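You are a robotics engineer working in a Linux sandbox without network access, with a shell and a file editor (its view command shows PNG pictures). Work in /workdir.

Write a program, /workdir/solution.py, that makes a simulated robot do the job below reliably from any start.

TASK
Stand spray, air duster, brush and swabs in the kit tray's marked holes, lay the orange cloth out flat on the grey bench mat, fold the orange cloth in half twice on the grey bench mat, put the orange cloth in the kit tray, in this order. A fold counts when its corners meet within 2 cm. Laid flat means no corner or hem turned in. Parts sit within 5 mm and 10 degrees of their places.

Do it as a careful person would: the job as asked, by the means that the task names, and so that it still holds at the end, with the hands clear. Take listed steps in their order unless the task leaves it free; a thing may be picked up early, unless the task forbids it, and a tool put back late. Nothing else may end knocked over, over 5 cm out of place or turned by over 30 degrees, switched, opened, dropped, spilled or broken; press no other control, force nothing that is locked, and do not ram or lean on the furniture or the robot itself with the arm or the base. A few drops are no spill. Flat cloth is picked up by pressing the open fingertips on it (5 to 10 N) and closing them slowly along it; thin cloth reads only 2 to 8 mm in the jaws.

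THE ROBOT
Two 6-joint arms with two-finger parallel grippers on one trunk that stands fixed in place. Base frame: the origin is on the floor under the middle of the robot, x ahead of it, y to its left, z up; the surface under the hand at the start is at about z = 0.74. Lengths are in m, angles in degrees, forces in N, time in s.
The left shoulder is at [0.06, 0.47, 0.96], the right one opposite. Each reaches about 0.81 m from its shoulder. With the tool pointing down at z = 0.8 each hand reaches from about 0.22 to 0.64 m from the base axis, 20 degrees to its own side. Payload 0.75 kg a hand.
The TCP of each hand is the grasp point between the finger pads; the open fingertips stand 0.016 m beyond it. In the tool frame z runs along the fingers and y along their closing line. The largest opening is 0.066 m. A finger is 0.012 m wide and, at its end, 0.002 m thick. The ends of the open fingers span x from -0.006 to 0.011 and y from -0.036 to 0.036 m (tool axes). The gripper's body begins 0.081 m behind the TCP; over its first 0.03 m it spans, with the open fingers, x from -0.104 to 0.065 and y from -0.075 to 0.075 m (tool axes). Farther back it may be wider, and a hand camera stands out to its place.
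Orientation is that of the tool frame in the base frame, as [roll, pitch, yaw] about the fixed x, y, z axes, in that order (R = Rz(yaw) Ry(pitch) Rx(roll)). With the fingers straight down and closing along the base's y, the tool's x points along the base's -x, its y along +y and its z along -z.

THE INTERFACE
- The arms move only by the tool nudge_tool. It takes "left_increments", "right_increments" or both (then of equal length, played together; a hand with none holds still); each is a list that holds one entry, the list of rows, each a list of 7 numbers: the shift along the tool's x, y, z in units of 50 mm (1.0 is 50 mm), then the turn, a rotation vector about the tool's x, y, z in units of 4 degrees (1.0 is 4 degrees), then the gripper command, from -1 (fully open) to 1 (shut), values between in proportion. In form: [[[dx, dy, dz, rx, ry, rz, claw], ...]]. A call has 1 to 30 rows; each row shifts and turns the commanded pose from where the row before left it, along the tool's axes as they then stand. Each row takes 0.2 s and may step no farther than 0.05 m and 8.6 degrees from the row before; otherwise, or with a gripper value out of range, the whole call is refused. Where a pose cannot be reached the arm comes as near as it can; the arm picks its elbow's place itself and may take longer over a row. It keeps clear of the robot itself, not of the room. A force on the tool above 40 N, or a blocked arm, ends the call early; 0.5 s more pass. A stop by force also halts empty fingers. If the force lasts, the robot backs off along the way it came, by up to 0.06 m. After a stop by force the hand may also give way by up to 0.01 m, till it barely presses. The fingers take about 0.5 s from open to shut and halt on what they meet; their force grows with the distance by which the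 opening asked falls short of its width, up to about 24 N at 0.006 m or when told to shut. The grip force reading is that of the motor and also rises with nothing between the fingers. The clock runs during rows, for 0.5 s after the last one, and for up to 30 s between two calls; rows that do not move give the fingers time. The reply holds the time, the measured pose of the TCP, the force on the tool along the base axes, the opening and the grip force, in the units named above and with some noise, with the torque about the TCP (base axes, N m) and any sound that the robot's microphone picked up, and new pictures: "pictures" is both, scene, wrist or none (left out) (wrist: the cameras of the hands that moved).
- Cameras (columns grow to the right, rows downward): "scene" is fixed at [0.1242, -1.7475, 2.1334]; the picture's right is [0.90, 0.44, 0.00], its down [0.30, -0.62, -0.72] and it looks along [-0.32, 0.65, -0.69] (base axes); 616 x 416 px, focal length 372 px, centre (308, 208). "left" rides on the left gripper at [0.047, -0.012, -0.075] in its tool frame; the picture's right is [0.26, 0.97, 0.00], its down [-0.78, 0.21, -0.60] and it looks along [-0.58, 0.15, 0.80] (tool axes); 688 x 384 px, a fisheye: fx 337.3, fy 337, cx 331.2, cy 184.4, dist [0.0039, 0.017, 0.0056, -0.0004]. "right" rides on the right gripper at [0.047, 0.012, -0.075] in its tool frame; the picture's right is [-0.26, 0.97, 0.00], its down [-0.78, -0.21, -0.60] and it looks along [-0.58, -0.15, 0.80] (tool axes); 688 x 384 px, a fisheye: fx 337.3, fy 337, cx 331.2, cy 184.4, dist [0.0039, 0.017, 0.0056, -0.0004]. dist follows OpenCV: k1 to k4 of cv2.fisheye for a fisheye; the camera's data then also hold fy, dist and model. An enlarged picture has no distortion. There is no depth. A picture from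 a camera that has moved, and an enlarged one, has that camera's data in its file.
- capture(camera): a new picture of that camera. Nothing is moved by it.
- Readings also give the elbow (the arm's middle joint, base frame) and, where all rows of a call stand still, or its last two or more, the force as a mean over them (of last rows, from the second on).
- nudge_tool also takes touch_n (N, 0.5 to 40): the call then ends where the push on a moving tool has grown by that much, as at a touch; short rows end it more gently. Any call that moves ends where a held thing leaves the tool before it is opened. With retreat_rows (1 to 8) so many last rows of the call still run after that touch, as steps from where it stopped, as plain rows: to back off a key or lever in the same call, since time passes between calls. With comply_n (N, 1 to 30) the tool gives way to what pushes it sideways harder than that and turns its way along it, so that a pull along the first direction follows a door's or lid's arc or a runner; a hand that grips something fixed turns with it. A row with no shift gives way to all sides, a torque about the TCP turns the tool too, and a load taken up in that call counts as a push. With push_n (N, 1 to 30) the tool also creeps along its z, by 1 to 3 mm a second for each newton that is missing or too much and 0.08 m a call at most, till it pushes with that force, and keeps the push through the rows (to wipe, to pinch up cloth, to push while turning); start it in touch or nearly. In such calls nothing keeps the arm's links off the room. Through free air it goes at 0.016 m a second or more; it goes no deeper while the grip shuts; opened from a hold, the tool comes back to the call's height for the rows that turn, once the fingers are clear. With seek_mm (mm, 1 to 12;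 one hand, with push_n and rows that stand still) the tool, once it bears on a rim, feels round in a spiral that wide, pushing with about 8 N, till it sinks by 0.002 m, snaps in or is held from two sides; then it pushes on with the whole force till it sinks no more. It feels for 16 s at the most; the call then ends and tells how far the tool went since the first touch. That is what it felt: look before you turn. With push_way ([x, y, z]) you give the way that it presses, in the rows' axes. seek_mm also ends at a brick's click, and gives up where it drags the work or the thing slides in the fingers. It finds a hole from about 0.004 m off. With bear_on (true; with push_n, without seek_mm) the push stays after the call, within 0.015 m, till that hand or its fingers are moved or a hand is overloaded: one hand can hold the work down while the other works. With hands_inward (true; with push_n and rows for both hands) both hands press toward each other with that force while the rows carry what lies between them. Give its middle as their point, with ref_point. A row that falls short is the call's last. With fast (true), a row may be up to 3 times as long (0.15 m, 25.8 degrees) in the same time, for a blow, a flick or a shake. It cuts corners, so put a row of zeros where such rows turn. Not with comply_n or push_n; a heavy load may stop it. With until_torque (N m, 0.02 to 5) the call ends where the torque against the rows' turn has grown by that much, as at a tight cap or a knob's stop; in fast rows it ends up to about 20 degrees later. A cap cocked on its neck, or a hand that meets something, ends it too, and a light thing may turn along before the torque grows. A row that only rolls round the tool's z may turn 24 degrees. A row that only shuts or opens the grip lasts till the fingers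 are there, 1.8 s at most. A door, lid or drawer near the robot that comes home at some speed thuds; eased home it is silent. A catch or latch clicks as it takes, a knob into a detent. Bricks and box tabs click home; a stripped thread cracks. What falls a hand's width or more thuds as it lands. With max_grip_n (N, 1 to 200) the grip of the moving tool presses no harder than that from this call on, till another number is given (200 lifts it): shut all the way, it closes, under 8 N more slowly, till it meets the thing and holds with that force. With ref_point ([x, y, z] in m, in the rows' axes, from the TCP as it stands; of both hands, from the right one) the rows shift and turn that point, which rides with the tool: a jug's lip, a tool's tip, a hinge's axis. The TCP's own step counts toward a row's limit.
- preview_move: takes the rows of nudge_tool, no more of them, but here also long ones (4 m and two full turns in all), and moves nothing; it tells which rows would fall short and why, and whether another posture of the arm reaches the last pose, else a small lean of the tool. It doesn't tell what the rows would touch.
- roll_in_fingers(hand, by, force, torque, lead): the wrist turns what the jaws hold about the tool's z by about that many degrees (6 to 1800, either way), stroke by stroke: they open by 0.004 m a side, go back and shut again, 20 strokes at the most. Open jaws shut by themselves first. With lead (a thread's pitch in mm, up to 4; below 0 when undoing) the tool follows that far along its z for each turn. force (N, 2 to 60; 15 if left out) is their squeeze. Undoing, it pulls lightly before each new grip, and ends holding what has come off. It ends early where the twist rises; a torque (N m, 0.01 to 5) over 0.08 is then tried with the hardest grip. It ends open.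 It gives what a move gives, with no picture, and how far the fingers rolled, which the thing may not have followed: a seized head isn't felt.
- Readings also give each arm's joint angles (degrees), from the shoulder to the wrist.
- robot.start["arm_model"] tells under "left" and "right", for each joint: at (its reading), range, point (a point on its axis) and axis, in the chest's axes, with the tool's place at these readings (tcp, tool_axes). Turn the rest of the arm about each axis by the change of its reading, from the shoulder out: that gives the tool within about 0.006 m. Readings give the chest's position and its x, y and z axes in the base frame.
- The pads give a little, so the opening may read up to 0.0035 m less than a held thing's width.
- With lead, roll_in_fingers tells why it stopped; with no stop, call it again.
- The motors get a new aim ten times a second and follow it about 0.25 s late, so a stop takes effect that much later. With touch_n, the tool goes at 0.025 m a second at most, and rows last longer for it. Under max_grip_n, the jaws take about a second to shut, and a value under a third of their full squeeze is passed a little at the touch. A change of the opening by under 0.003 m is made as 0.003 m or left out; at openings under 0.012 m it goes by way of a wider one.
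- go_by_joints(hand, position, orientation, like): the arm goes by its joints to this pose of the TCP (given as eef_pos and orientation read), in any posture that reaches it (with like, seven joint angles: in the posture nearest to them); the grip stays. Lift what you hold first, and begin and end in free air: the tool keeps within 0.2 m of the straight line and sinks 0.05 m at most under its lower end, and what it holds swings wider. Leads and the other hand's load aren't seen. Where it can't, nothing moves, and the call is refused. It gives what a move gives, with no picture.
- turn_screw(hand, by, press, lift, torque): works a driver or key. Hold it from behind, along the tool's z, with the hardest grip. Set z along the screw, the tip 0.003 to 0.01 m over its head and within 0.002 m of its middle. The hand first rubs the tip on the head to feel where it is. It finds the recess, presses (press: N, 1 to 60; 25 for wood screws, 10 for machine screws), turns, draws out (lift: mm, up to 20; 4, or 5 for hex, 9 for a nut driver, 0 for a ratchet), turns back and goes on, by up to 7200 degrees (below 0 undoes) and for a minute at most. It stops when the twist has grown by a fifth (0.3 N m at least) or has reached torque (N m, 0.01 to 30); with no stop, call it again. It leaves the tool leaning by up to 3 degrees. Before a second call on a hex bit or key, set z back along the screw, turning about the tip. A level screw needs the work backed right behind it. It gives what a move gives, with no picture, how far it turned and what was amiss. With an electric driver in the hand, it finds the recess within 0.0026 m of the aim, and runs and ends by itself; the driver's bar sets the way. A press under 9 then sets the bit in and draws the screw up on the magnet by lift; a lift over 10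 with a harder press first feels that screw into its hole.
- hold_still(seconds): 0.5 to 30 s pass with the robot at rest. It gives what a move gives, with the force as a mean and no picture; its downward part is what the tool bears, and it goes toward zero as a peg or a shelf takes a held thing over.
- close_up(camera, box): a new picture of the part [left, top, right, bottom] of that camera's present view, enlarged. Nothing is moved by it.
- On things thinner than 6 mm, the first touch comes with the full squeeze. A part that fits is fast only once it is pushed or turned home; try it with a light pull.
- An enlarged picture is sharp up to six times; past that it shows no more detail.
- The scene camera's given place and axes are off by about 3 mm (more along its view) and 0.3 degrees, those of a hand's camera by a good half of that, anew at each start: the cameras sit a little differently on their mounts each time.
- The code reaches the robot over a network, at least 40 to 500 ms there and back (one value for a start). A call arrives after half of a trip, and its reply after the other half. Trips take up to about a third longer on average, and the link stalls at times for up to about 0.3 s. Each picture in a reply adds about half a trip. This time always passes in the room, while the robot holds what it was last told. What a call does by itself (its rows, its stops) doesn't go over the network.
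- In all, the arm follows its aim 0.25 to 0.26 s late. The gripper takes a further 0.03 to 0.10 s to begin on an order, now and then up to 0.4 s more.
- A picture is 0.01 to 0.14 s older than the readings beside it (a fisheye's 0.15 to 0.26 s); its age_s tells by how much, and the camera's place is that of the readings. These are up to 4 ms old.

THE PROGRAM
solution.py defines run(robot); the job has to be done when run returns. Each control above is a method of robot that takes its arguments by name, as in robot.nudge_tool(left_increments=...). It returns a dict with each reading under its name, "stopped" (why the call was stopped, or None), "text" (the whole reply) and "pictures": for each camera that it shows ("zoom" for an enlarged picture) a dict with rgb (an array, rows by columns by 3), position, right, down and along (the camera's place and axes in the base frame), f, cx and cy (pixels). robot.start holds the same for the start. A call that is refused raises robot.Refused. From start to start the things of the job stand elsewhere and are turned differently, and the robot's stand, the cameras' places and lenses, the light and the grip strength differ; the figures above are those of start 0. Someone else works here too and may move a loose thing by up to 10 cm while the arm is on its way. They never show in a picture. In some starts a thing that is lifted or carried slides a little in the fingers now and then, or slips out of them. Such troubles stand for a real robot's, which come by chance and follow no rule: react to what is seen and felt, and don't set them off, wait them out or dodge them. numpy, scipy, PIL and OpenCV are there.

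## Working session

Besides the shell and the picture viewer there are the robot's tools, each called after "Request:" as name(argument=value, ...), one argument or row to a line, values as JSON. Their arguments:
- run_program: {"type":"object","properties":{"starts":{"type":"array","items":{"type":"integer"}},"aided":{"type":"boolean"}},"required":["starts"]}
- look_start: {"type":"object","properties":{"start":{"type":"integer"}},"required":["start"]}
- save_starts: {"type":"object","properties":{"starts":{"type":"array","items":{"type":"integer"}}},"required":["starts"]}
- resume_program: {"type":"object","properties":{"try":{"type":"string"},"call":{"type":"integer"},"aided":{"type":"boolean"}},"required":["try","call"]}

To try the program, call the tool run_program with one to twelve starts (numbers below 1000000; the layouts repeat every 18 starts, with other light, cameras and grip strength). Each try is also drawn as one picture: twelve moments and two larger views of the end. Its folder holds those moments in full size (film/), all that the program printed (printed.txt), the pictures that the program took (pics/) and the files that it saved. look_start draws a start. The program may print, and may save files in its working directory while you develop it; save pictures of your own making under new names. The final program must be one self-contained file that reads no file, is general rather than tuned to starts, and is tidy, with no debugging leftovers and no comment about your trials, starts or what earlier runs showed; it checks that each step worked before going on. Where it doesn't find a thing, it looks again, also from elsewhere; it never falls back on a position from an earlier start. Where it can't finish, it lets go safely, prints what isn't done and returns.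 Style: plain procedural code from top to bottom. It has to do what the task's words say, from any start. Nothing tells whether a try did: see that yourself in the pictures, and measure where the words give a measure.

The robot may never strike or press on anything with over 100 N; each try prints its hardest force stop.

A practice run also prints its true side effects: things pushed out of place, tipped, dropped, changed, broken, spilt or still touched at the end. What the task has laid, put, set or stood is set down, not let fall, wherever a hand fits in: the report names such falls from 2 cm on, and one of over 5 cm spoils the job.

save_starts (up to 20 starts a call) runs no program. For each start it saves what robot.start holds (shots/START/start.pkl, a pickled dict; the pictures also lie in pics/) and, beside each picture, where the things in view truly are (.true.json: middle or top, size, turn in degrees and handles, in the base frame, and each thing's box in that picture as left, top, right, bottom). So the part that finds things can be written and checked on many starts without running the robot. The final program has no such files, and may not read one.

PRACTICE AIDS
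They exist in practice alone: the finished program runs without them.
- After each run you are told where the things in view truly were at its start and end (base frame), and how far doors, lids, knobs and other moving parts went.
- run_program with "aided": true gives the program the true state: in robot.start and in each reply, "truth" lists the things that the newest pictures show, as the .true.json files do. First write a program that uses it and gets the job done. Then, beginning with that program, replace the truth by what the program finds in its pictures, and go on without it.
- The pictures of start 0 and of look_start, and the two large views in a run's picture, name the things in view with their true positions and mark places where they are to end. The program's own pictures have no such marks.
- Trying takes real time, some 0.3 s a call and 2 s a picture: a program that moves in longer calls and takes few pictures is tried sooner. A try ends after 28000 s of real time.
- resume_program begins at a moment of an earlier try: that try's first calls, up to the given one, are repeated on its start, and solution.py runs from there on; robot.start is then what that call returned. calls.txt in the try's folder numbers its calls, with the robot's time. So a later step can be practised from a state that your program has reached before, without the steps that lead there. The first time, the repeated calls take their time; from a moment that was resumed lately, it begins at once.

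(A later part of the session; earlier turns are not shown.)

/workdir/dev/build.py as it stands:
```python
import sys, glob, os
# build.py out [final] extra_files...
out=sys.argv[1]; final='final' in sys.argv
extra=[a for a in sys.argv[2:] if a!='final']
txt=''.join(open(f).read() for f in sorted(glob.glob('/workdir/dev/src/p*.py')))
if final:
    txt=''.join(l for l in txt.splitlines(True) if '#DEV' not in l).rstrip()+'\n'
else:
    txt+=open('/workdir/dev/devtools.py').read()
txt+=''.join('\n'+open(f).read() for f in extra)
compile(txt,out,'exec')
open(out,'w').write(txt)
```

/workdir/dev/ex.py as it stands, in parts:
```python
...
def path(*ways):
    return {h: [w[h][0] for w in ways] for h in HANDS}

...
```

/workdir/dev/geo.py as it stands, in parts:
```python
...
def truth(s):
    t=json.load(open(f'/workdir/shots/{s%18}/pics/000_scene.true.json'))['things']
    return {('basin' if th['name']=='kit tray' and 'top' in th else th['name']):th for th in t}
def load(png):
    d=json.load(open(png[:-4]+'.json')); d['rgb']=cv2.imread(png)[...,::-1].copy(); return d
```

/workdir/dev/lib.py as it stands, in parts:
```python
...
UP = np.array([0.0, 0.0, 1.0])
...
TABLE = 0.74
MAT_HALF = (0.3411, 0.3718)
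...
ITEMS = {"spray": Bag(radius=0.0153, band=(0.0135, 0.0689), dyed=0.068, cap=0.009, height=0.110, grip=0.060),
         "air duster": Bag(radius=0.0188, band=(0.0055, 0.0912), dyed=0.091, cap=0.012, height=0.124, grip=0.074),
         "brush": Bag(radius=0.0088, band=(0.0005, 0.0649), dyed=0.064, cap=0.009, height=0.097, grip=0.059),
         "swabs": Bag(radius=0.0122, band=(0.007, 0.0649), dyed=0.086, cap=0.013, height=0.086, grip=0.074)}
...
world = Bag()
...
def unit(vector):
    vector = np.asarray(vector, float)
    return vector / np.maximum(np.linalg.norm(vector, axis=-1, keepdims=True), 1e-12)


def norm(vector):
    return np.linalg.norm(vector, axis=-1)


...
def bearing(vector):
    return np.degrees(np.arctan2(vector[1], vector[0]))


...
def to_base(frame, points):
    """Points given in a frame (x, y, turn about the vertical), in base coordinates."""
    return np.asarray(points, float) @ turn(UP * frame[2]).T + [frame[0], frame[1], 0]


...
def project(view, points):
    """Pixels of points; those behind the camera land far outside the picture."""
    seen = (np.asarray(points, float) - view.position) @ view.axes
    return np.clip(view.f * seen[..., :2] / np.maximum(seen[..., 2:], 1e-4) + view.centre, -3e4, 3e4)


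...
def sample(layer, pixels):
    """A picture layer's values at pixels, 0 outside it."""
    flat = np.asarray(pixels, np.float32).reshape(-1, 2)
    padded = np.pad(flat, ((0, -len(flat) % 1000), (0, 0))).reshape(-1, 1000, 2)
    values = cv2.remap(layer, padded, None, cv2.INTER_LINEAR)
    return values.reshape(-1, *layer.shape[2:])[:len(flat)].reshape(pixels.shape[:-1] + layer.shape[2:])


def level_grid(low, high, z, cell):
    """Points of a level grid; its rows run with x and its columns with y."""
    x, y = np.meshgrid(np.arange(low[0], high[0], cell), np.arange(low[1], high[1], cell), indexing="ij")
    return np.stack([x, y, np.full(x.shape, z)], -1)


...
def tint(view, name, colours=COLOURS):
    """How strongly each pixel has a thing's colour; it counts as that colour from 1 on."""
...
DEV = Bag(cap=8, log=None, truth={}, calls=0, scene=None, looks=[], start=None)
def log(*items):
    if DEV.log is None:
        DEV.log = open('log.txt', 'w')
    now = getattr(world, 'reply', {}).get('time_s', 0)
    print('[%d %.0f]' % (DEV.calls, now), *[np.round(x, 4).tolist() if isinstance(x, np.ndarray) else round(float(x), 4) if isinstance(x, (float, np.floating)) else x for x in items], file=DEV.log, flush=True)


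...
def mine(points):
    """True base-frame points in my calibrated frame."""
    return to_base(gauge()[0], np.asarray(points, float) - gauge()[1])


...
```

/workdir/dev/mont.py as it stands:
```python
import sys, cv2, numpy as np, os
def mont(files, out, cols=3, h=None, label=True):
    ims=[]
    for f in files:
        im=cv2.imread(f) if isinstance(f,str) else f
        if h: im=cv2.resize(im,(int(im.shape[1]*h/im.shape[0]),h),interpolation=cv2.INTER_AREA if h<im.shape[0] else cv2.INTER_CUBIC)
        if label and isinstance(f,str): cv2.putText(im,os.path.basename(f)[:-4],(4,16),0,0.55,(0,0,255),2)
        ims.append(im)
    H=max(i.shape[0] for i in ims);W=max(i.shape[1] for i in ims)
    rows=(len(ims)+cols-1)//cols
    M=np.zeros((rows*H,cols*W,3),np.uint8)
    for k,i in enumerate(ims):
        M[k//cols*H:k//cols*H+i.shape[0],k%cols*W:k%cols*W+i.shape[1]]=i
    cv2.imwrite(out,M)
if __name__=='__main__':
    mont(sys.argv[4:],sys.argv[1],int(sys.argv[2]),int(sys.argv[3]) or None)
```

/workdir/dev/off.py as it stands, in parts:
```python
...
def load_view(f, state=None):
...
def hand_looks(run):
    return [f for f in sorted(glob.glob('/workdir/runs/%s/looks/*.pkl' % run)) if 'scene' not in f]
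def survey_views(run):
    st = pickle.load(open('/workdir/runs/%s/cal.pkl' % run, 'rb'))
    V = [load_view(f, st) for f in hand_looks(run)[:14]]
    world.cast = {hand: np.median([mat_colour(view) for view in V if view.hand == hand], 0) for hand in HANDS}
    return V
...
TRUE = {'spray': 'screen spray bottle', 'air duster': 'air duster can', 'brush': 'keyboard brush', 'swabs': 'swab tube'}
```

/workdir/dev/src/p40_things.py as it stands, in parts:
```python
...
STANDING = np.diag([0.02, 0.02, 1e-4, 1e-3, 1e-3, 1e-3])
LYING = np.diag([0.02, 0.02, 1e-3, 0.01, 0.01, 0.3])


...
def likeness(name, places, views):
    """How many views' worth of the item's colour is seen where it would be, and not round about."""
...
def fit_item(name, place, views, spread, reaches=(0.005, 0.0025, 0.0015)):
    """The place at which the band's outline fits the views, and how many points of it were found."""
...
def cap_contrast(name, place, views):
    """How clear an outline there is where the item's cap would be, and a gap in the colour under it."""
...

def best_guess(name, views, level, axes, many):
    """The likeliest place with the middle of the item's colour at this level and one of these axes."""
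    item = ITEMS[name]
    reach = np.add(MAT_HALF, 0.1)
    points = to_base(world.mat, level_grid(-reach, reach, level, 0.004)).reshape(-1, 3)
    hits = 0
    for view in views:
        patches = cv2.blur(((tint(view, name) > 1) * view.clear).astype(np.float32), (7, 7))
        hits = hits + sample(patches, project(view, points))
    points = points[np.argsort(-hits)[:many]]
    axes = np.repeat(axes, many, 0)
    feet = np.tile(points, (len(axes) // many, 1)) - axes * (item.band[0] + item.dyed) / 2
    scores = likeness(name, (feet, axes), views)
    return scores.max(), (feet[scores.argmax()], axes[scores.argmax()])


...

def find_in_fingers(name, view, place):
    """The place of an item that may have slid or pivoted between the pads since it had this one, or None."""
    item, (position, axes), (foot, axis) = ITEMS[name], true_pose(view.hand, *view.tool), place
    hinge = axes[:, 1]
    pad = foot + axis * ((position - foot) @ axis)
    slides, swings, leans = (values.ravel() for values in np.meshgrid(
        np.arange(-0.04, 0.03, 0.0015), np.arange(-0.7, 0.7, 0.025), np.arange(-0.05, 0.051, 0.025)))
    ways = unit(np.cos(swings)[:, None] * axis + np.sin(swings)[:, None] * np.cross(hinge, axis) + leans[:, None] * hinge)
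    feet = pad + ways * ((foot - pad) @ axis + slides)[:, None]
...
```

```bash
cd /workdir && python3 - <<'E'
import pickle,glob,numpy as np
names=['screen spray bottle','air duster can','keyboard brush','swab tube','kit tray','orange cloth']
for run in sorted(glob.glob('/workdir/runs/01[2-4]_*')+glob.glob('/workdir/runs/039_*')+glob.glob('/workdir/runs/038_*')):
    fs=sorted(glob.glob(run+'/looks/*.pkl'))
    last={}; ev=[]
    for f in fs:
        d=pickle.load(open(f,'rb'))
        r=d['reply']
        for n,t in d['truth'].items():
            c=t.get('centre') or t.get('top')
            if c is None: continue
            c=np.array(c[:3],float) if np.ndim(c)==1 else None
            if c is None: continue
            if n in last and n!='orange cloth':
                dd=np.linalg.norm(c-last[n])
                near=min(np.linalg.norm(np.array(r[h+'_eef_pos'])-c) for h in ('left','right'))
                held=min(r['left_width'],r['right_width'])<0.04
                if dd>0.012 and abs(c[2]-last[n][2])<0.004 and not (held and near<0.08): ev.append((f.split('/')[-1][:4],n,last[n].round(3).tolist(),c.round(3).tolist()))
            last[n]=c
    print(run.split('/')[-1],len(fs))
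    for e in ev: print('    ',*e)
E
```

```text
012_start1 29
     0006 key cap [0.315, -0.565, 0.757] [0.355, -0.565, 0.757]
     0019 key cap [0.355, -0.565, 0.757] [0.315, -0.565, 0.757]
012_start2 49
     0035 keyboard brush [0.267, 0.036, 0.749] [0.239, 0.028, 0.749]
     0091 key cap [0.355, -0.615, 0.757] [0.315, -0.615, 0.757]
     0094 key cap [0.315, -0.615, 0.757] [0.275, -0.577, 0.757]
     0097 key cap [0.275, -0.577, 0.757] [0.395, -0.577, 0.757]
     0100 key cap [0.395, -0.577, 0.757] [0.435, -0.577, 0.757]
     0103 key cap [0.435, -0.577, 0.757] [0.315, -0.615, 0.757]
012_start3 43
     0005 key cap [0.445, -0.527, 0.757] [0.325, -0.565, 0.757]
     0006 key cap [0.325, -0.565, 0.757] [0.445, -0.565, 0.757]
     0019 key cap [0.445, -0.565, 0.757] [0.405, -0.565, 0.757]
     0058 key cap [0.405, -0.565, 0.757] [0.325, -0.527, 0.757]
     0067 key cap [0.325, -0.527, 0.757] [0.445, -0.527, 0.757]
     0075 key cap [0.445, -0.527, 0.757] [0.325, -0.527, 0.757]
     0077 key cap [0.325, -0.527, 0.757] [0.405, -0.565, 0.757]
     0088 key cap [0.405, -0.565, 0.757] [0.325, -0.527, 0.757]
     0090 key cap [0.325, -0.527, 0.757] [0.405, -0.565, 0.757]
     0104 key cap [0.405, -0.565, 0.757] [0.325, -0.527, 0.757]
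     0158 key cap [0.325, -0.527, 0.757] [0.485, -0.603, 0.757]
     0215 keyboard brush [0.514, -0.354, 0.783] [0.502, -0.35, 0.783]
012_start4 51
     0127 key cap [0.355, -0.565, 0.757] [0.435, -0.527, 0.757]
     0145 key cap [0.435, -0.527, 0.757] [0.355, -0.565, 0.757]
013_start1 24
     0006 key cap [0.315, -0.565, 0.757] [0.355, -0.565, 0.757]
     0019 key cap [0.355, -0.565, 0.757] [0.315, -0.565, 0.757]
013_start2 24
     0019 key cap [0.355, -0.615, 0.757] [0.275, -0.577, 0.757]
     0143 key cap [0.275, -0.577, 0.757] [0.355, -0.615, 0.757]
013_start4 27
013_start9 25
     0006 key cap [0.375, -0.603, 0.757] [0.455, -0.565, 0.757]
     0019 key cap [0.455, -0.565, 0.757] [0.375, -0.603, 0.757]
014_start1 57
     0006 key cap [0.315, -0.565, 0.757] [0.355, -0.565, 0.757]
     0019 key cap [0.355, -0.565, 0.757] [0.315, -0.565, 0.757]
014_start2 24
     0055 key cap [0.355, -0.615, 0.757] [0.275, -0.577, 0.757]
     0090 key cap [0.275, -0.577, 0.757] [0.355, -0.615, 0.757]
014_start3 28
     0005 key cap [0.445, -0.527, 0.757] [0.325, -0.565, 0.757]
     0006 key cap [0.325, -0.565, 0.757] [0.445, -0.565, 0.757]
     0019 key cap [0.445, -0.565, 0.757] [0.405, -0.565, 0.757]
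     0064 key cap [0.405, -0.565, 0.757] [0.325, -0.527, 0.757]
     0128 key cap [0.325, -0.527, 0.757] [0.485, -0.603, 0.757]
     0156 key cap [0.485, -0.603, 0.757] [0.325, -0.527, 0.757]
     0164 key cap [0.325, -0.527, 0.757] [0.485, -0.603, 0.757]
014_start4 24
     0044 key cap [0.355, -0.565, 0.757] [0.275, -0.565, 0.757]
     0080 key cap [0.275, -0.565, 0.757] [0.275, -0.527, 0.757]
     0114 key cap [0.275, -0.527, 0.757] [0.355, -0.565, 0.757]
014_start5 72
     0005 key cap [0.435, -0.477, 0.757] [0.275, -0.477, 0.757]
     0039 key cap [0.275, -0.477, 0.757] [0.355, -0.515, 0.757]
     0066 key cap [0.355, -0.515, 0.757] [0.275, -0.515, 0.757]
     0164 key cap [0.275, -0.515, 0.757] [0.435, -0.477, 0.757]
     0167 key cap [0.435, -0.477, 0.757] [0.275, -0.477, 0.757]
     0206 key cap [0.275, -0.477, 0.757] [0.355, -0.515, 0.757]
014_start7 32
     0006 key cap [0.415, -0.603, 0.757] [0.455, -0.565, 0.757]
     0009 key cap [0.455, -0.565, 0.757] [0.415, -0.603, 0.757]
     0044 key cap [0.415, -0.603, 0.757] [0.455, -0.603, 0.757]
     0073 key cap [0.455, -0.603, 0.757] [0.375, -0.603, 0.757]
     0083 key cap [0.375, -0.603, 0.757] [0.535, -0.527, 0.757]
     0108 key cap [0.535, -0.527, 0.757] [0.375, -0.565, 0.757]
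014_start8 28
     0005 key cap [0.315, -0.577, 0.757] [0.355, -0.615, 0.757]
     0046 key cap [0.355, -0.615, 0.757] [0.275, -0.615, 0.757]
     0082 key cap [0.275, -0.615, 0.757] [0.355, -0.615, 0.757]
     0107 key cap [0.355, -0.615, 0.757] [0.275, -0.577, 0.757]
     0117 key cap [0.275, -0.577, 0.757] [0.355, -0.615, 0.757]
014_start9 32
     0006 key cap [0.375, -0.603, 0.757] [0.455, -0.565, 0.757]
     0009 key cap [0.455, -0.565, 0.757] [0.375, -0.603, 0.757]
     0044 key cap [0.375, -0.603, 0.757] [0.415, -0.603, 0.757]
     0068 key cap [0.415, -0.603, 0.757] [0.375, -0.603, 0.757]
     0175 key cap [0.375, -0.603, 0.757] [0.455, -0.565, 0.757]
     0178 key cap [0.455, -0.565, 0.757] [0.375, -0.603, 0.757]
038_start4 44
     0016 key cap [0.275, -0.565, 0.757] [0.395, -0.527, 0.757]
     0047 key cap [0.395, -0.527, 0.757] [0.355, -0.565, 0.757]
     0062 key cap [0.355, -0.565, 0.757] [0.435, -0.527, 0.757]
     0077 key cap [0.435, -0.527, 0.757] [0.355, -0.527, 0.757]
     0086 key cap [0.355, -0.527, 0.757] [0.355, -0.565, 0.757]
     0099 key cap [0.355, -0.565, 0.757] [0.395, -0.527, 0.757]
     0112 key cap [0.395, -0.527, 0.757] [0.275, -0.565, 0.757]
     0135 key cap [0.275, -0.565, 0.757] [0.435, -0.527, 0.757]
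     0242 key cap [0.435, -0.527, 0.757] [0.355, -0.565, 0.757]
     0264 key cap [0.355, -0.565, 0.757] [0.435, -0.527, 0.757]
     0303 key cap [0.435, -0.527, 0.757] [0.395, -0.527, 0.757]
     0309 key cap [0.395, -0.527, 0.757] [0.315, -0.565, 0.757]
     0327 key cap [0.315, -0.565, 0.757] [0.395, -0.527, 0.757]
     0341 key cap [0.395, -0.527, 0.757] [0.435, -0.527, 0.757]
     0378 key cap [0.435, -0.527, 0.757] [0.395, -0.527, 0.757]
     0389 key cap [0.395, -0.527, 0.757] [0.355, -0.565, 0.757]
039_start0 83
     0008 key cap [0.395, -0.527, 0.757] [0.315, -0.565, 0.757]
     0011 key cap [0.315, -0.565, 0.757] [0.435, -0.603, 0.757]
     0014 key cap [0.435, -0.603, 0.757] [0.355, -0.565, 0.757]
     0017 key cap [0.355, -0.565, 0.757] [0.395, -0.565, 0.757]
     0020 key cap [0.395, -0.565, 0.757] [0.355, -0.565, 0.757]
     0025 key cap [0.355, -0.565, 0.757] [0.275, -0.565, 0.757]
     0059 key cap [0.275, -0.565, 0.757] [0.355, -0.565, 0.757]
     0085 key cap [0.355, -0.565, 0.757] [0.275, -0.565, 0.757]
     0120 key cap [0.275, -0.565, 0.757] [0.355, -0.565, 0.757]
     0145 key cap [0.355, -0.565, 0.757] [0.275, -0.527, 0.757]
     0155 key cap [0.275, -0.527, 0.757] [0.355, -0.565, 0.757]
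     0256 key cap [0.355, -0.565, 0.757] [0.275, -0.565, 0.757]
     0269 key cap [0.275, -0.565, 0.757] [0.315, -0.527, 0.757]
     0291 key cap [0.315, -0.527, 0.757] [0.435, -0.527, 0.757]
     0328 key cap [0.435, -0.527, 0.757] [0.355, -0.527, 0.757]
     0386 key cap [0.355, -0.527, 0.757] [0.435, -0.527, 0.757]
     0399 key cap [0.435, -0.527, 0.757] [0.315, -0.527, 0.757]
     0404 key cap [0.315, -0.527, 0.757] [0.435, -0.527, 0.757]
     0415 key cap [0.435, -0.527, 0.757] [0.355, -0.565, 0.757]
     0428 key cap [0.355, -0.565, 0.757] [0.435, -0.527, 0.757]
     0444 key cap [0.435, -0.527, 0.757] [0.395, -0.527, 0.757]
039_start10 75
     0070 key cap [0.355, -0.565, 0.757] [0.275, -0.565, 0.757]
     0105 key cap [0.275, -0.565, 0.757] [0.275, -0.527, 0.757]
     0142 key cap [0.275, -0.527, 0.757] [0.355, -0.565, 0.757]
     0240 key cap [0.355, -0.565, 0.757] [0.275, -0.565, 0.757]
     0275 key cap [0.275, -0.565, 0.757] [0.355, -0.565, 0.757]
     0297 key cap [0.355, -0.565, 0.757] [0.355, -0.527, 0.757]
     0372 key cap [0.355, -0.527, 0.757] [0.395, -0.527, 0.757]
     0383 key cap [0.395, -0.527, 0.757] [0.315, -0.565, 0.757]
     0396 key cap [0.315, -0.565, 0.757] [0.435, -0.527, 0.757]
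     0475 key cap [0.435, -0.527, 0.757] [0.395, -0.527, 0.757]
     0498 key cap [0.395, -0.527, 0.757] [0.435, -0.527, 0.757]
039_start11 70
     0003 key cap [0.275, -0.465, 0.757] [0.395, -0.465, 0.757]
     0005 key cap [0.395, -0.465, 0.757] [0.315, -0.465, 0.757]
     0006 key cap [0.315, -0.465, 0.757] [0.275, -0.427, 0.757]
     0009 key cap [0.275, -0.427, 0.757] [0.315, -0.465, 0.757]
     0071 key cap [0.315, -0.465, 0.757] [0.395, -0.465, 0.757]
     0104 key cap [0.395, -0.465, 0.757] [0.315, -0.465, 0.757]
     0133 key cap [0.315, -0.465, 0.757] [0.395, -0.465, 0.757]
     0165 key cap [0.395, -0.465, 0.757] [0.275, -0.427, 0.757]
     0193 key cap [0.275, -0.427, 0.757] [0.395, -0.465, 0.757]
     0225 key cap [0.395, -0.465, 0.757] [0.395, -0.503, 0.757]
     0249 key cap [0.395, -0.503, 0.757] [0.395, -0.465, 0.757]
     0332 key cap [0.395, -0.465, 0.757] [0.355, -0.427, 0.757]
     0359 key cap [0.355, -0.427, 0.757] [0.395, -0.427, 0.757]
     0378 key cap [0.395, -0.427, 0.757] [0.395, -0.465, 0.757]
     0393 key cap [0.395, -0.465, 0.757] [0.355, -0.427, 0.757]
     0415 key cap [0.355, -0.427, 0.757] [0.275, -0.427, 0.757]
     0441 key cap [0.275, -0.427, 0.757] [0.395, -0.427, 0.757]
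039_start13 79
     0005 key cap [0.275, -0.527, 0.757] [0.355, -0.565, 0.757]
     0070 key cap [0.355, -0.565, 0.757] [0.275, -0.565, 0.757]
     0104 key cap [0.275, -0.565, 0.757] [0.355, -0.565, 0.757]
     0131 key cap [0.355, -0.565, 0.757] [0.275, -0.527, 0.757]
     0166 key cap [0.275, -0.527, 0.757] [0.355, -0.565, 0.757]
     0232 key cap [0.355, -0.565, 0.757] [0.435, -0.565, 0.757]
     0249 key cap [0.435, -0.565, 0.757] [0.355, -0.565, 0.757]
     0343 key cap [0.355, -0.565, 0.757] [0.435, -0.603, 0.757]
     0346 key cap [0.435, -0.603, 0.757] [0.355, -0.565, 0.757]
```

```bash
cd /workdir && python3 - <<'E'
import re
p='/workdir/dev/src/p40_things.py'; s=open(p).read()
s=s.replace('''LYING = np.diag([0.02, 0.02, 1e-3, 0.01, 0.01, 0.3])
''','''FALLEN = np.diag([0.02, 0.02, 0.01, 0.2, 0.2, 0.2])
''')
a=s.index('def best_guess('); b=s.index('def find_in_fingers(')
s=s[:a]+'''def likely_points(name, views, levels, many):
    """The points at these levels over the bench where most views show the item's colour."""
    reach = np.add(MAT_HALF, 0.1)
    points = np.vstack([to_base(world.mat, level_grid(-reach, reach, level, 0.004)).reshape(-1, 3) for level in levels])
    hits = 0
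    for view in views:
        patches = cv2.blur(((tint(view, name) > 1) * view.clear).astype(np.float32), (7, 7))
        hits = hits + sample(patches, project(view, points))
    return points[np.argsort(-hits)[:many]]


def fallen_guess(name, views, middles):
    """The likeness and the place, lying or leaning, that fits best with the middle of the colour near these points."""
    item, scatter, count = ITEMS[name], np.random.default_rng(0), 4000
    half = (item.band[0] + item.dyed) / 2
    axes = np.zeros((len(middles), 3))
    for shift, swing in ((0.003, 1.0), (0.006, 0.3), (0.003, 0.15), (0.0015, 0.06)):
        chosen = scatter.integers(len(middles), size=count)
        axes = unit(axes[chosen] + scatter.normal(0, swing, (count, 3)))
        axes *= np.sign(axes[:, 2:])
        middles = middles[chosen] + scatter.normal(0, shift, (count, 3))
        middles[:, 2] = np.maximum(middles[:, 2], TABLE + half * axes[:, 2] + item.radius * norm(axes[:, :2]) - 0.002)
        scores = likeness(name, (middles - half * axes, axes), views) - 2 * (middles[:, 2] - TABLE)
        best = np.argsort(-scores)[:25]
        middles, axes = middles[best], axes[best]
    place = middles[0] - half * axes[0], axes[0]
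    return likeness(name, place, views), place


def stands(place):
    return place[1][2] > 0.995 and abs(place[0][2] - TABLE) < 0.003


def find_item(name, views):
    """The item's place, standing or fallen, as the views show it, or None."""
    item = ITEMS[name]
    half = (item.band[0] + item.dyed) / 2
    feet = likely_points(name, views, [TABLE + half], 1500) - half * UP
    scores = likeness(name, (feet, UP), views)
    score, (foot, axis) = fallen_guess(name, views, likely_points(name, views, TABLE + np.arange(item.radius, 0.07, 0.008), 1500))
    log("find", name, scores.max(), score, axis)  #DEV
    if max(scores.max(), score) < 0.4:
        return None
    if scores.max() > 0.85 * score:
        place, count = fit_item(name, (feet[scores.argmax()], UP), views, STANDING)
    else:
        guesses = [(foot, axis), (foot + 2 * half * axis, -axis)] if axis[2] < 0.7 else [(foot, axis)]
        place, count = max((fit_item(name, guess, views, FALLEN) for guess in guesses),
                           key=lambda fit: cap_contrast(name, fit[0], views))
    return place if count >= 12 else None


'''+s[b:]
open(p,'w').write(s)
E
cat > dev/an26.py <<'E'
from off import *
import time
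def check(run, calls, names):
    fs=[f for f in hand_looks(run) if int(os.path.basename(f)[:4]) in calls]
    V=[load_view(f) for f in fs]
    for name in names:
        t0=time.time(); out=[]
        lib.log=lambda *a: out.append(a)
        p=find_item(name,V); t=DEV.truth[TRUE[name]]
        if p is None: print(run,calls[0],name,'None',out); continue
        c=p[0]+p[1]*ITEMS[name].height/2
        print(run,calls[0],name,'up %.2f free %.2f'%out[0][2:4],'err',((c-mine(t['centre']))*1000).round(1),'tilt %.0f true %d'%(np.degrees(np.arccos(p[1][2])),t['tilt']),'bear %.0f'%bearing(p[1]),'%.1fs'%(time.time()-t0))
for calls in ([229,230,232,233],[246,247,249,250],[259,260,262,263],[343,344,346,347]): check('039_start13',calls,['swabs'])
check('012_start2',[0],[]) if 0 else 0
for run in ('039_start0','039_start10','039_start11','039_start13','014_start2','014_start3','014_start7','014_start8','014_start9'):
    fs=hand_looks(run); c=[int(os.path.basename(f)[:4]) for f in fs]
    k=[x for x in c if x<=(22 if os.path.exists('/workdir/runs/%s/cal.pkl'%run) else 7)]
    if os.path.exists('/workdir/runs/%s/cal.pkl'%run):
        V=survey_views(run)
        for name in ITEMS:
            t0=time.time(); out=[]; lib.log=lambda *a: out.append(a)
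            p=find_item(name,V); t=DEV.truth[TRUE[name]]
            print(run,name,'up %.2f free %.2f'%out[0][2:4],None if p is None else (((p[0]+p[1]*ITEMS[name].height/2-mine(t['centre']))*1000).round(1),stands(p)),'%.1fs'%(time.time()-t0))
    else: check(run,k,list(ITEMS))
E
cd dev && python3 an26.py
```

```text
039_start13 229 swabs up 1.00 free 2.04 err [-0.1  0.7  2.6] tilt 28 true 29 bear 177 0.6s
039_start13 246 swabs up 1.03 free 1.88 err [0.  1.1 2.4] tilt 28 true 28 bear -173 0.5s
039_start13 259 swabs up 1.07 free 1.85 err [0.5 1.4 2.1] tilt 26 true 28 bear -174 0.5s
039_start13 343 swabs up 0.46 free 1.00 err [-0.8 -4.6 -1.3] tilt 60 true 89 bear -124 0.4s
039_start0 spray up 4.78 free 5.06 (array([ 1. , -0.3,  0. ]), np.True_) 1.5s
039_start0 air duster up 6.35 free 6.99 (array([ 0.6,  0.1, -0. ]), np.True_) 1.5s
039_start0 brush up 2.80 free 3.26 (array([-0.2,  0.7,  0.5]), np.True_) 1.4s
039_start0 swabs up 5.87 free 6.05 (array([ 0.1,  0.7, -0. ]), np.True_) 1.6s
039_start10 2 spray up 1.35 free 1.53 err [-0.8 -1.4 -0. ] tilt 0 true 0 bear 58 0.4s
039_start10 2 air duster up 2.00 free 2.00 err [-0.8  0.7  0. ] tilt 0 true 0 bear -158 0.5s
039_start10 2 brush up 1.45 free 1.70 err [-0.1  0.4  0.5] tilt 0 true 0 bear 147 0.5s
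039_start10 2 swabs up 1.46 free 1.78 err [-0.9  1.2  3.8] tilt 2 true 0 bear 84 0.4s
039_start11 2 spray up 1.55 free 1.83 err [-0.2  0.5 -1. ] tilt 0 true 0 bear -64 0.4s
039_start11 2 air duster up 1.95 free 1.95 err [-0.5  0.3 -0. ] tilt 0 true 0 bear 28 0.4s
039_start11 2 brush up 1.68 free 1.95 err [-0.2  1.1  0.5] tilt 0 true 0 bear 138 0.4s
039_start11 2 swabs up 0.85 free 1.12 err [-1.7  0.2  3. ] tilt 1 true 0 bear -171 0.4s
039_start13 2 spray up 1.61 free 1.95 err [-1.   0.2  0.8] tilt 0 true 0 bear 57 0.4s
039_start13 2 air duster up 2.38 free 2.46 err [ 0.3  0.3 -0. ] tilt 0 true 0 bear -148 0.4s
039_start13 2 brush up 1.06 free 1.47 err [-0.5  0.   3.6] tilt 0 true 0 bear -114 0.4s
039_start13 2 swabs up 1.30 free 1.78 err [-0.5 -0.1  1.6] tilt 1 true 0 bear 73 0.4s
014_start2 2 spray up 1.19 free 1.25 err [-0.4 -1.7  0. ] tilt 0 true 0 bear 143 0.5s
014_start2 2 air duster up 1.84 free 1.95 err [ 1.3 -0.5 -0. ] tilt 0 true 0 bear -77 0.4s
014_start2 2 brush up 1.08 free 1.26 err [2.1 0.6 0.5] tilt 0 true 0 bear 48 0.5s
014_start2 2 swabs up 1.90 free 2.12 err [-1.  1.  0.] tilt 0 true 0 bear 178 0.5s
014_start3 2 spray up 2.27 free 2.45 err [ 0.6 -0.3 -0. ] tilt 0 true 0 bear 65 0.5s
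014_start3 2 air duster up 1.51 free 1.83 err [-0.5 -0.7 -0.4] tilt 0 true 0 bear 127 0.5s
014_start3 2 brush up 1.19 free 1.55 err [ 0.4 -0.1  2.2] tilt 0 true 0 bear 162 0.4s
014_start3 2 swabs up 1.78 free 2.04 err [0.4 0.6 0. ] tilt 0 true 0 bear -156 0.4s
014_start7 2 spray up 1.89 free 1.98 err [-0.1  0.2 -0. ] tilt 0 true 0 bear 139 0.5s
014_start7 2 air duster up 1.95 free 1.95 err [ 0.2  1.2 -0. ] tilt 0 true 0 bear -61 0.4s
014_start7 2 brush up 1.98 free 2.05 err [-0.3 -1.2  0.4] tilt 0 true 0 bear -154 0.5s
014_start7 2 swabs up 1.73 free 1.95 err [ 0.2  1.  -0. ] tilt 0 true 0 bear 175 0.4s
014_start8 2 spray up 2.45 free 2.50 err [ 1.6 -0.5 -0. ] tilt 0 true 0 bear -50 0.5s
014_start8 2 air duster up 2.61 free 2.71 err [ 1.4 -0.8 -0. ] tilt 0 true 0 bear 167 0.5s
014_start8 2 brush up 1.46 free 1.67 err [ 1.2 -1.2  0.5] tilt 0 true 0 bear -58 0.5s
014_start8 2 swabs up 1.62 free 1.84 err [ 0.2 -0.1  0. ] tilt 0 true 0 bear 42 0.4s
014_start9 2 spray up 1.58 free 1.81 err [-0.2 -0.9  0. ] tilt 0 true 0 bear -140 0.4s
014_start9 2 air duster up 2.08 free 2.29 err [-0.1 -0.5  0. ] tilt 0 true 0 bear 119 0.4s
014_start9 2 brush up 1.37 free 1.81 err [ 0.4 -0.1  2.3] tilt 1 true 0 bear 97 0.4s
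014_start9 2 swabs up 1.89 free 2.00 err [1.2 0.5 0. ] tilt 0 true 0 bear -140 0.4s
```

```bash
cd /workdir && python3 - <<'E'
p='/workdir/dev/src/p40_things.py'; s=open(p).read()
a=s.index('def likely_points('); b=s.index('def find_in_fingers(')
s=s[:a]+'''def likely_points(name, views, levels):
    """The points at these levels over the bench where most views show the item's colour."""
    reach = np.add(MAT_HALF, 0.1)
    points = np.vstack([to_base(world.mat, level_grid(-reach, reach, level, 0.004)).reshape(-1, 3) for level in levels])
    hits = 0
    for view in views:
        patches = cv2.blur(((tint(view, name) > 1) * view.clear).astype(np.float32), (7, 7))
        hits = hits + sample(patches, project(view, points))
    return points[np.argsort(-hits)[:1500]]


def best_guess(name, views, standing):
    """The likeness and the place that fits the views best, by scattering guesses ever closer round the best ones."""
    item, scatter, count = ITEMS[name], np.random.default_rng(0), 4000
    half = (item.band[0] + item.dyed) / 2
    middles = likely_points(name, views, TABLE + (np.array([half]) if standing else np.arange(item.radius, 0.07, 0.008)))
    axes = np.tile(UP * standing, (len(middles), 1))
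    for shift, swing in ((0.003, 1.0), (0.006, 0.3), (0.003, 0.15), (0.0015, 0.06)):
        chosen = scatter.integers(len(middles), size=count)
        axes = unit(axes[chosen] + scatter.normal(0, 0 if standing else swing, (count, 3)))
        axes *= np.sign(axes[:, 2:])
        middles = middles[chosen] + scatter.normal(0, shift, (count, 3))
        lowest = TABLE + half * axes[:, 2] + item.radius * norm(axes[:, :2])
        middles[:, 2] = lowest if standing else np.maximum(middles[:, 2], lowest - 0.002)
        best = np.argsort(2 * middles[:, 2] - likeness(name, (middles - half * axes, axes), views))[:25]
        middles, axes = middles[best], axes[best]
    place = middles[0] - half * axes[0], axes[0]
    return likeness(name, place, views), place


def stands(place):
    return place[1][2] > 0.999 and abs(place[0][2] - TABLE) < 0.002


def find_item(name, views):
    """The item's place, standing or fallen, as the views show it, or None."""
    item = ITEMS[name]
    upright, place = best_guess(name, views, True)
    fallen, (foot, axis) = best_guess(name, views, False)
    log("find", name, upright, fallen, axis)  #DEV
    if max(upright, fallen) < 0.4:
        return None
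    if upright > 0.8 * fallen:
        place, count = fit_item(name, place, views, STANDING)
    else:
        guesses = [(foot, axis), (foot + (item.band[0] + item.dyed) * axis, -axis)][:1 + int(axis[2] < 0.7)]
        place, count = max((fit_item(name, guess, views, FALLEN) for guess in guesses),
                           key=lambda fit: cap_contrast(name, fit[0], views))
    return place if count >= 12 else None


'''+s[b:]
open(p,'w').write(s)
E
cd dev && python3 an26.py | awk '{print substr($0,1,125)}' | head -24
```

```text
039_start13 229 swabs up 1.38 free 2.04 err [-0.1  0.7  2.6] tilt 28 true 29 bear 177 0.7s
039_start13 246 swabs up 1.36 free 1.88 err [0.  1.1 2.4] tilt 28 true 28 bear -173 0.7s
039_start13 259 swabs up 1.35 free 1.85 err [0.5 1.4 2.1] tilt 26 true 28 bear -174 0.7s
039_start13 343 swabs up 0.46 free 1.00 err [-0.8 -4.6 -1.3] tilt 60 true 89 bear -124 0.7s
039_start0 spray up 5.11 free 5.06 (array([ 1. , -0.2,  0. ]), np.True_) 2.2s
039_start0 air duster up 6.95 free 6.99 (array([ 0.6,  0.1, -0. ]), np.True_) 2.4s
039_start0 brush up 3.28 free 3.26 (array([-0.2,  0.7,  0.5]), np.True_) 2.4s
039_start0 swabs up 6.07 free 6.05 (array([ 0. ,  0.7, -0.1]), np.True_) 2.6s
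039_start10 2 spray up 1.50 free 1.53 err [-0.9 -1.3 -0. ] tilt 0 true 0 bear 65 0.8s
039_start10 2 air duster up 2.00 free 2.00 err [-0.8  0.7  0. ] tilt 0 true 0 bear -159 0.8s
039_start10 2 brush up 1.55 free 1.70 err [-0.1  0.4  0.5] tilt 0 true 0 bear 147 0.8s
039_start10 2 swabs up 1.73 free 1.78 err [-0.7  0.6  0. ] tilt 0 true 0 bear 170 0.7s
039_start11 2 spray up 1.83 free 1.83 err [-0.2  0.6 -0. ] tilt 0 true 0 bear -51 0.7s
039_start11 2 air duster up 2.00 free 1.95 err [-0.5  0.3 -0. ] tilt 0 true 0 bear 29 0.6s
039_start11 2 brush up 1.95 free 1.95 err [-0.2  1.1  0.5] tilt 0 true 0 bear 140 0.6s
039_start11 2 swabs up 1.17 free 1.12 err [-0.   0.2  0. ] tilt 0 true 0 bear -84 0.7s
039_start13 2 spray up 2.00 free 1.95 err [-1.2  0.1  0. ] tilt 0 true 0 bear 88 0.6s
039_start13 2 air duster up 2.46 free 2.46 err [ 0.3  0.3 -0. ] tilt 0 true 0 bear -148 0.7s
039_start13 2 brush up 1.39 free 1.47 err [-0.5 -0.1  0.5] tilt 0 true 0 bear 0 0.7s
039_start13 2 swabs up 1.78 free 1.78 err [-0.9 -0.6  0. ] tilt 0 true 0 bear 67 0.7s
014_start2 2 spray up 1.21 free 1.25 err [-0.3 -1.7  0. ] tilt 0 true 0 bear 144 0.7s
014_start2 2 air duster up 2.00 free 1.95 err [ 1.5 -0.5 -0. ] tilt 0 true 0 bear -78 0.7s
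014_start2 2 brush up 1.18 free 1.26 err [2.2 0.1 0.5] tilt 0 true 0 bear -73 0.7s
014_start2 2 swabs up 2.01 free 2.12 err [-1.  1.  0.] tilt 0 true 0 bear 178 0.7s
```

```bash
cd /workdir && grep -h " aim " runs/014_*/log.txt runs/039_start{0,10,11}/log.txt | sed 's/air duster/air/' | awk '{print $4,$5,$6}' | sort -k2 -n | head -22 | tr '\n' ';'; echo; grep -h " fingers " runs/014_*/log.txt runs/039_start{0,10,11}/log.txt | awk '{print $4,$5,$6,$7,$8}' | sort -k5 -n | head -12 | tr '\n' ';'; echo;  grep -h " hole " runs/014_*/log.txt runs/039_*/log.txt | awk '{print $4}' | sort -n | head -8 | tr '\n' ';'; for r in runs/014_* runs/039_*; do echo $r $(grep " plan " $r/log.txt | sed 's/air duster/air/' | awk '{print $4 ":" substr($5,1,1) substr($6,1,1)}') $(grep -c lowered $r/log.txt) $(grep FAILED $r/log.txt); done
```

```text
swabs 2 0.0125;spray 20 1.0;spray 21 0.6208;swabs 21 1.0;air 22 0.8917;swabs 22 1.0;air 23 0.9458;air 23 1.0;air 24 0.9458;air 24 1.0;swabs 24 1.0;spray 25 0.6208;swabs 26 1.0;swabs 27 1.0;air 28 1.0;spray 28 1.0;swabs 29 1.0;swabs 29 1.0;air 31 1.0;spray 31 0.9458;spray 31 1.0;swabs 31 1.0;
0.8955 -0.001 -0.025 24 ;0.9077 0.002 -0.05 34 ;0.9268 0.002 -0.025 34 ;0.9293 0.002 0.0 34 ;0.9293 0.002 0.0 34 ;0.9293 0.002 0.0 34 ;0.9323 0.0005 0.0 35 ;0.9452 -0.007 -0.075 20 ;0.9465 -0.0205 -0.125 30 ;0.9465 0.0005 -0.025 27 ;0.9602 0.002 -0.025 34 ;0.9602 0.002 -0.025 34 ;
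0.3333;0.3667;0.5;0.5667;0.6;0.6;0.6333;0.6333;runs/014_start1 spray:rT air:rT brush:lF brush:rT swabs:lF swabs:rT 10
runs/014_start2 spray:rT air:rT brush:rT swabs:lF swabs:rT 9
runs/014_start3 spray:rT air:rT brush:lF brush:rT swabs:lF swabs:rT 11
runs/014_start4 spray:rT air:lF air:rT brush:rT swabs:rT 10
runs/014_start5 spray:lF spray:rT air:lF air:rT brush:rT swabs:lF swabs:rT 11
runs/014_start7 spray:lF spray:rT air:lF air:rT brush:rT swabs:lF swabs:rT 11
runs/014_start8 spray:rT air:lF air:rT brush:rT swabs:lF swabs:rT 10
runs/014_start9 spray:lF spray:rT air:rT brush:rT swabs:lF swabs:rT swabs:lF 9
runs/039_start0 spray:lF spray:rT air:lF air:rT brush:rT swabs:lF swabs:rT 14 [498 754] FAILED the orange cloth could not be laid out flat
runs/039_start10 spray:lF spray:rT air:lF air:rT brush:rT swabs:lF swabs:rT 12 [499 793] FAILED the orange cloth could not be laid out flat
runs/039_start11 spray:lF spray:rT air:lF air:rT brush:lF brush:rT swabs:lF swabs:rT 12 [445 640] FAILED the orange cloth could not be laid out flat
runs/039_start13 spray:lF spray:rT air:lF air:rT brush:lF brush:rT swabs:lF swabs:rT swabs:rT swabs:rT swabs:rT swabs:rT swabs:rT swabs:rT swabs:rT 14 [347 445] FAILED no hand can get at the swabs
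```

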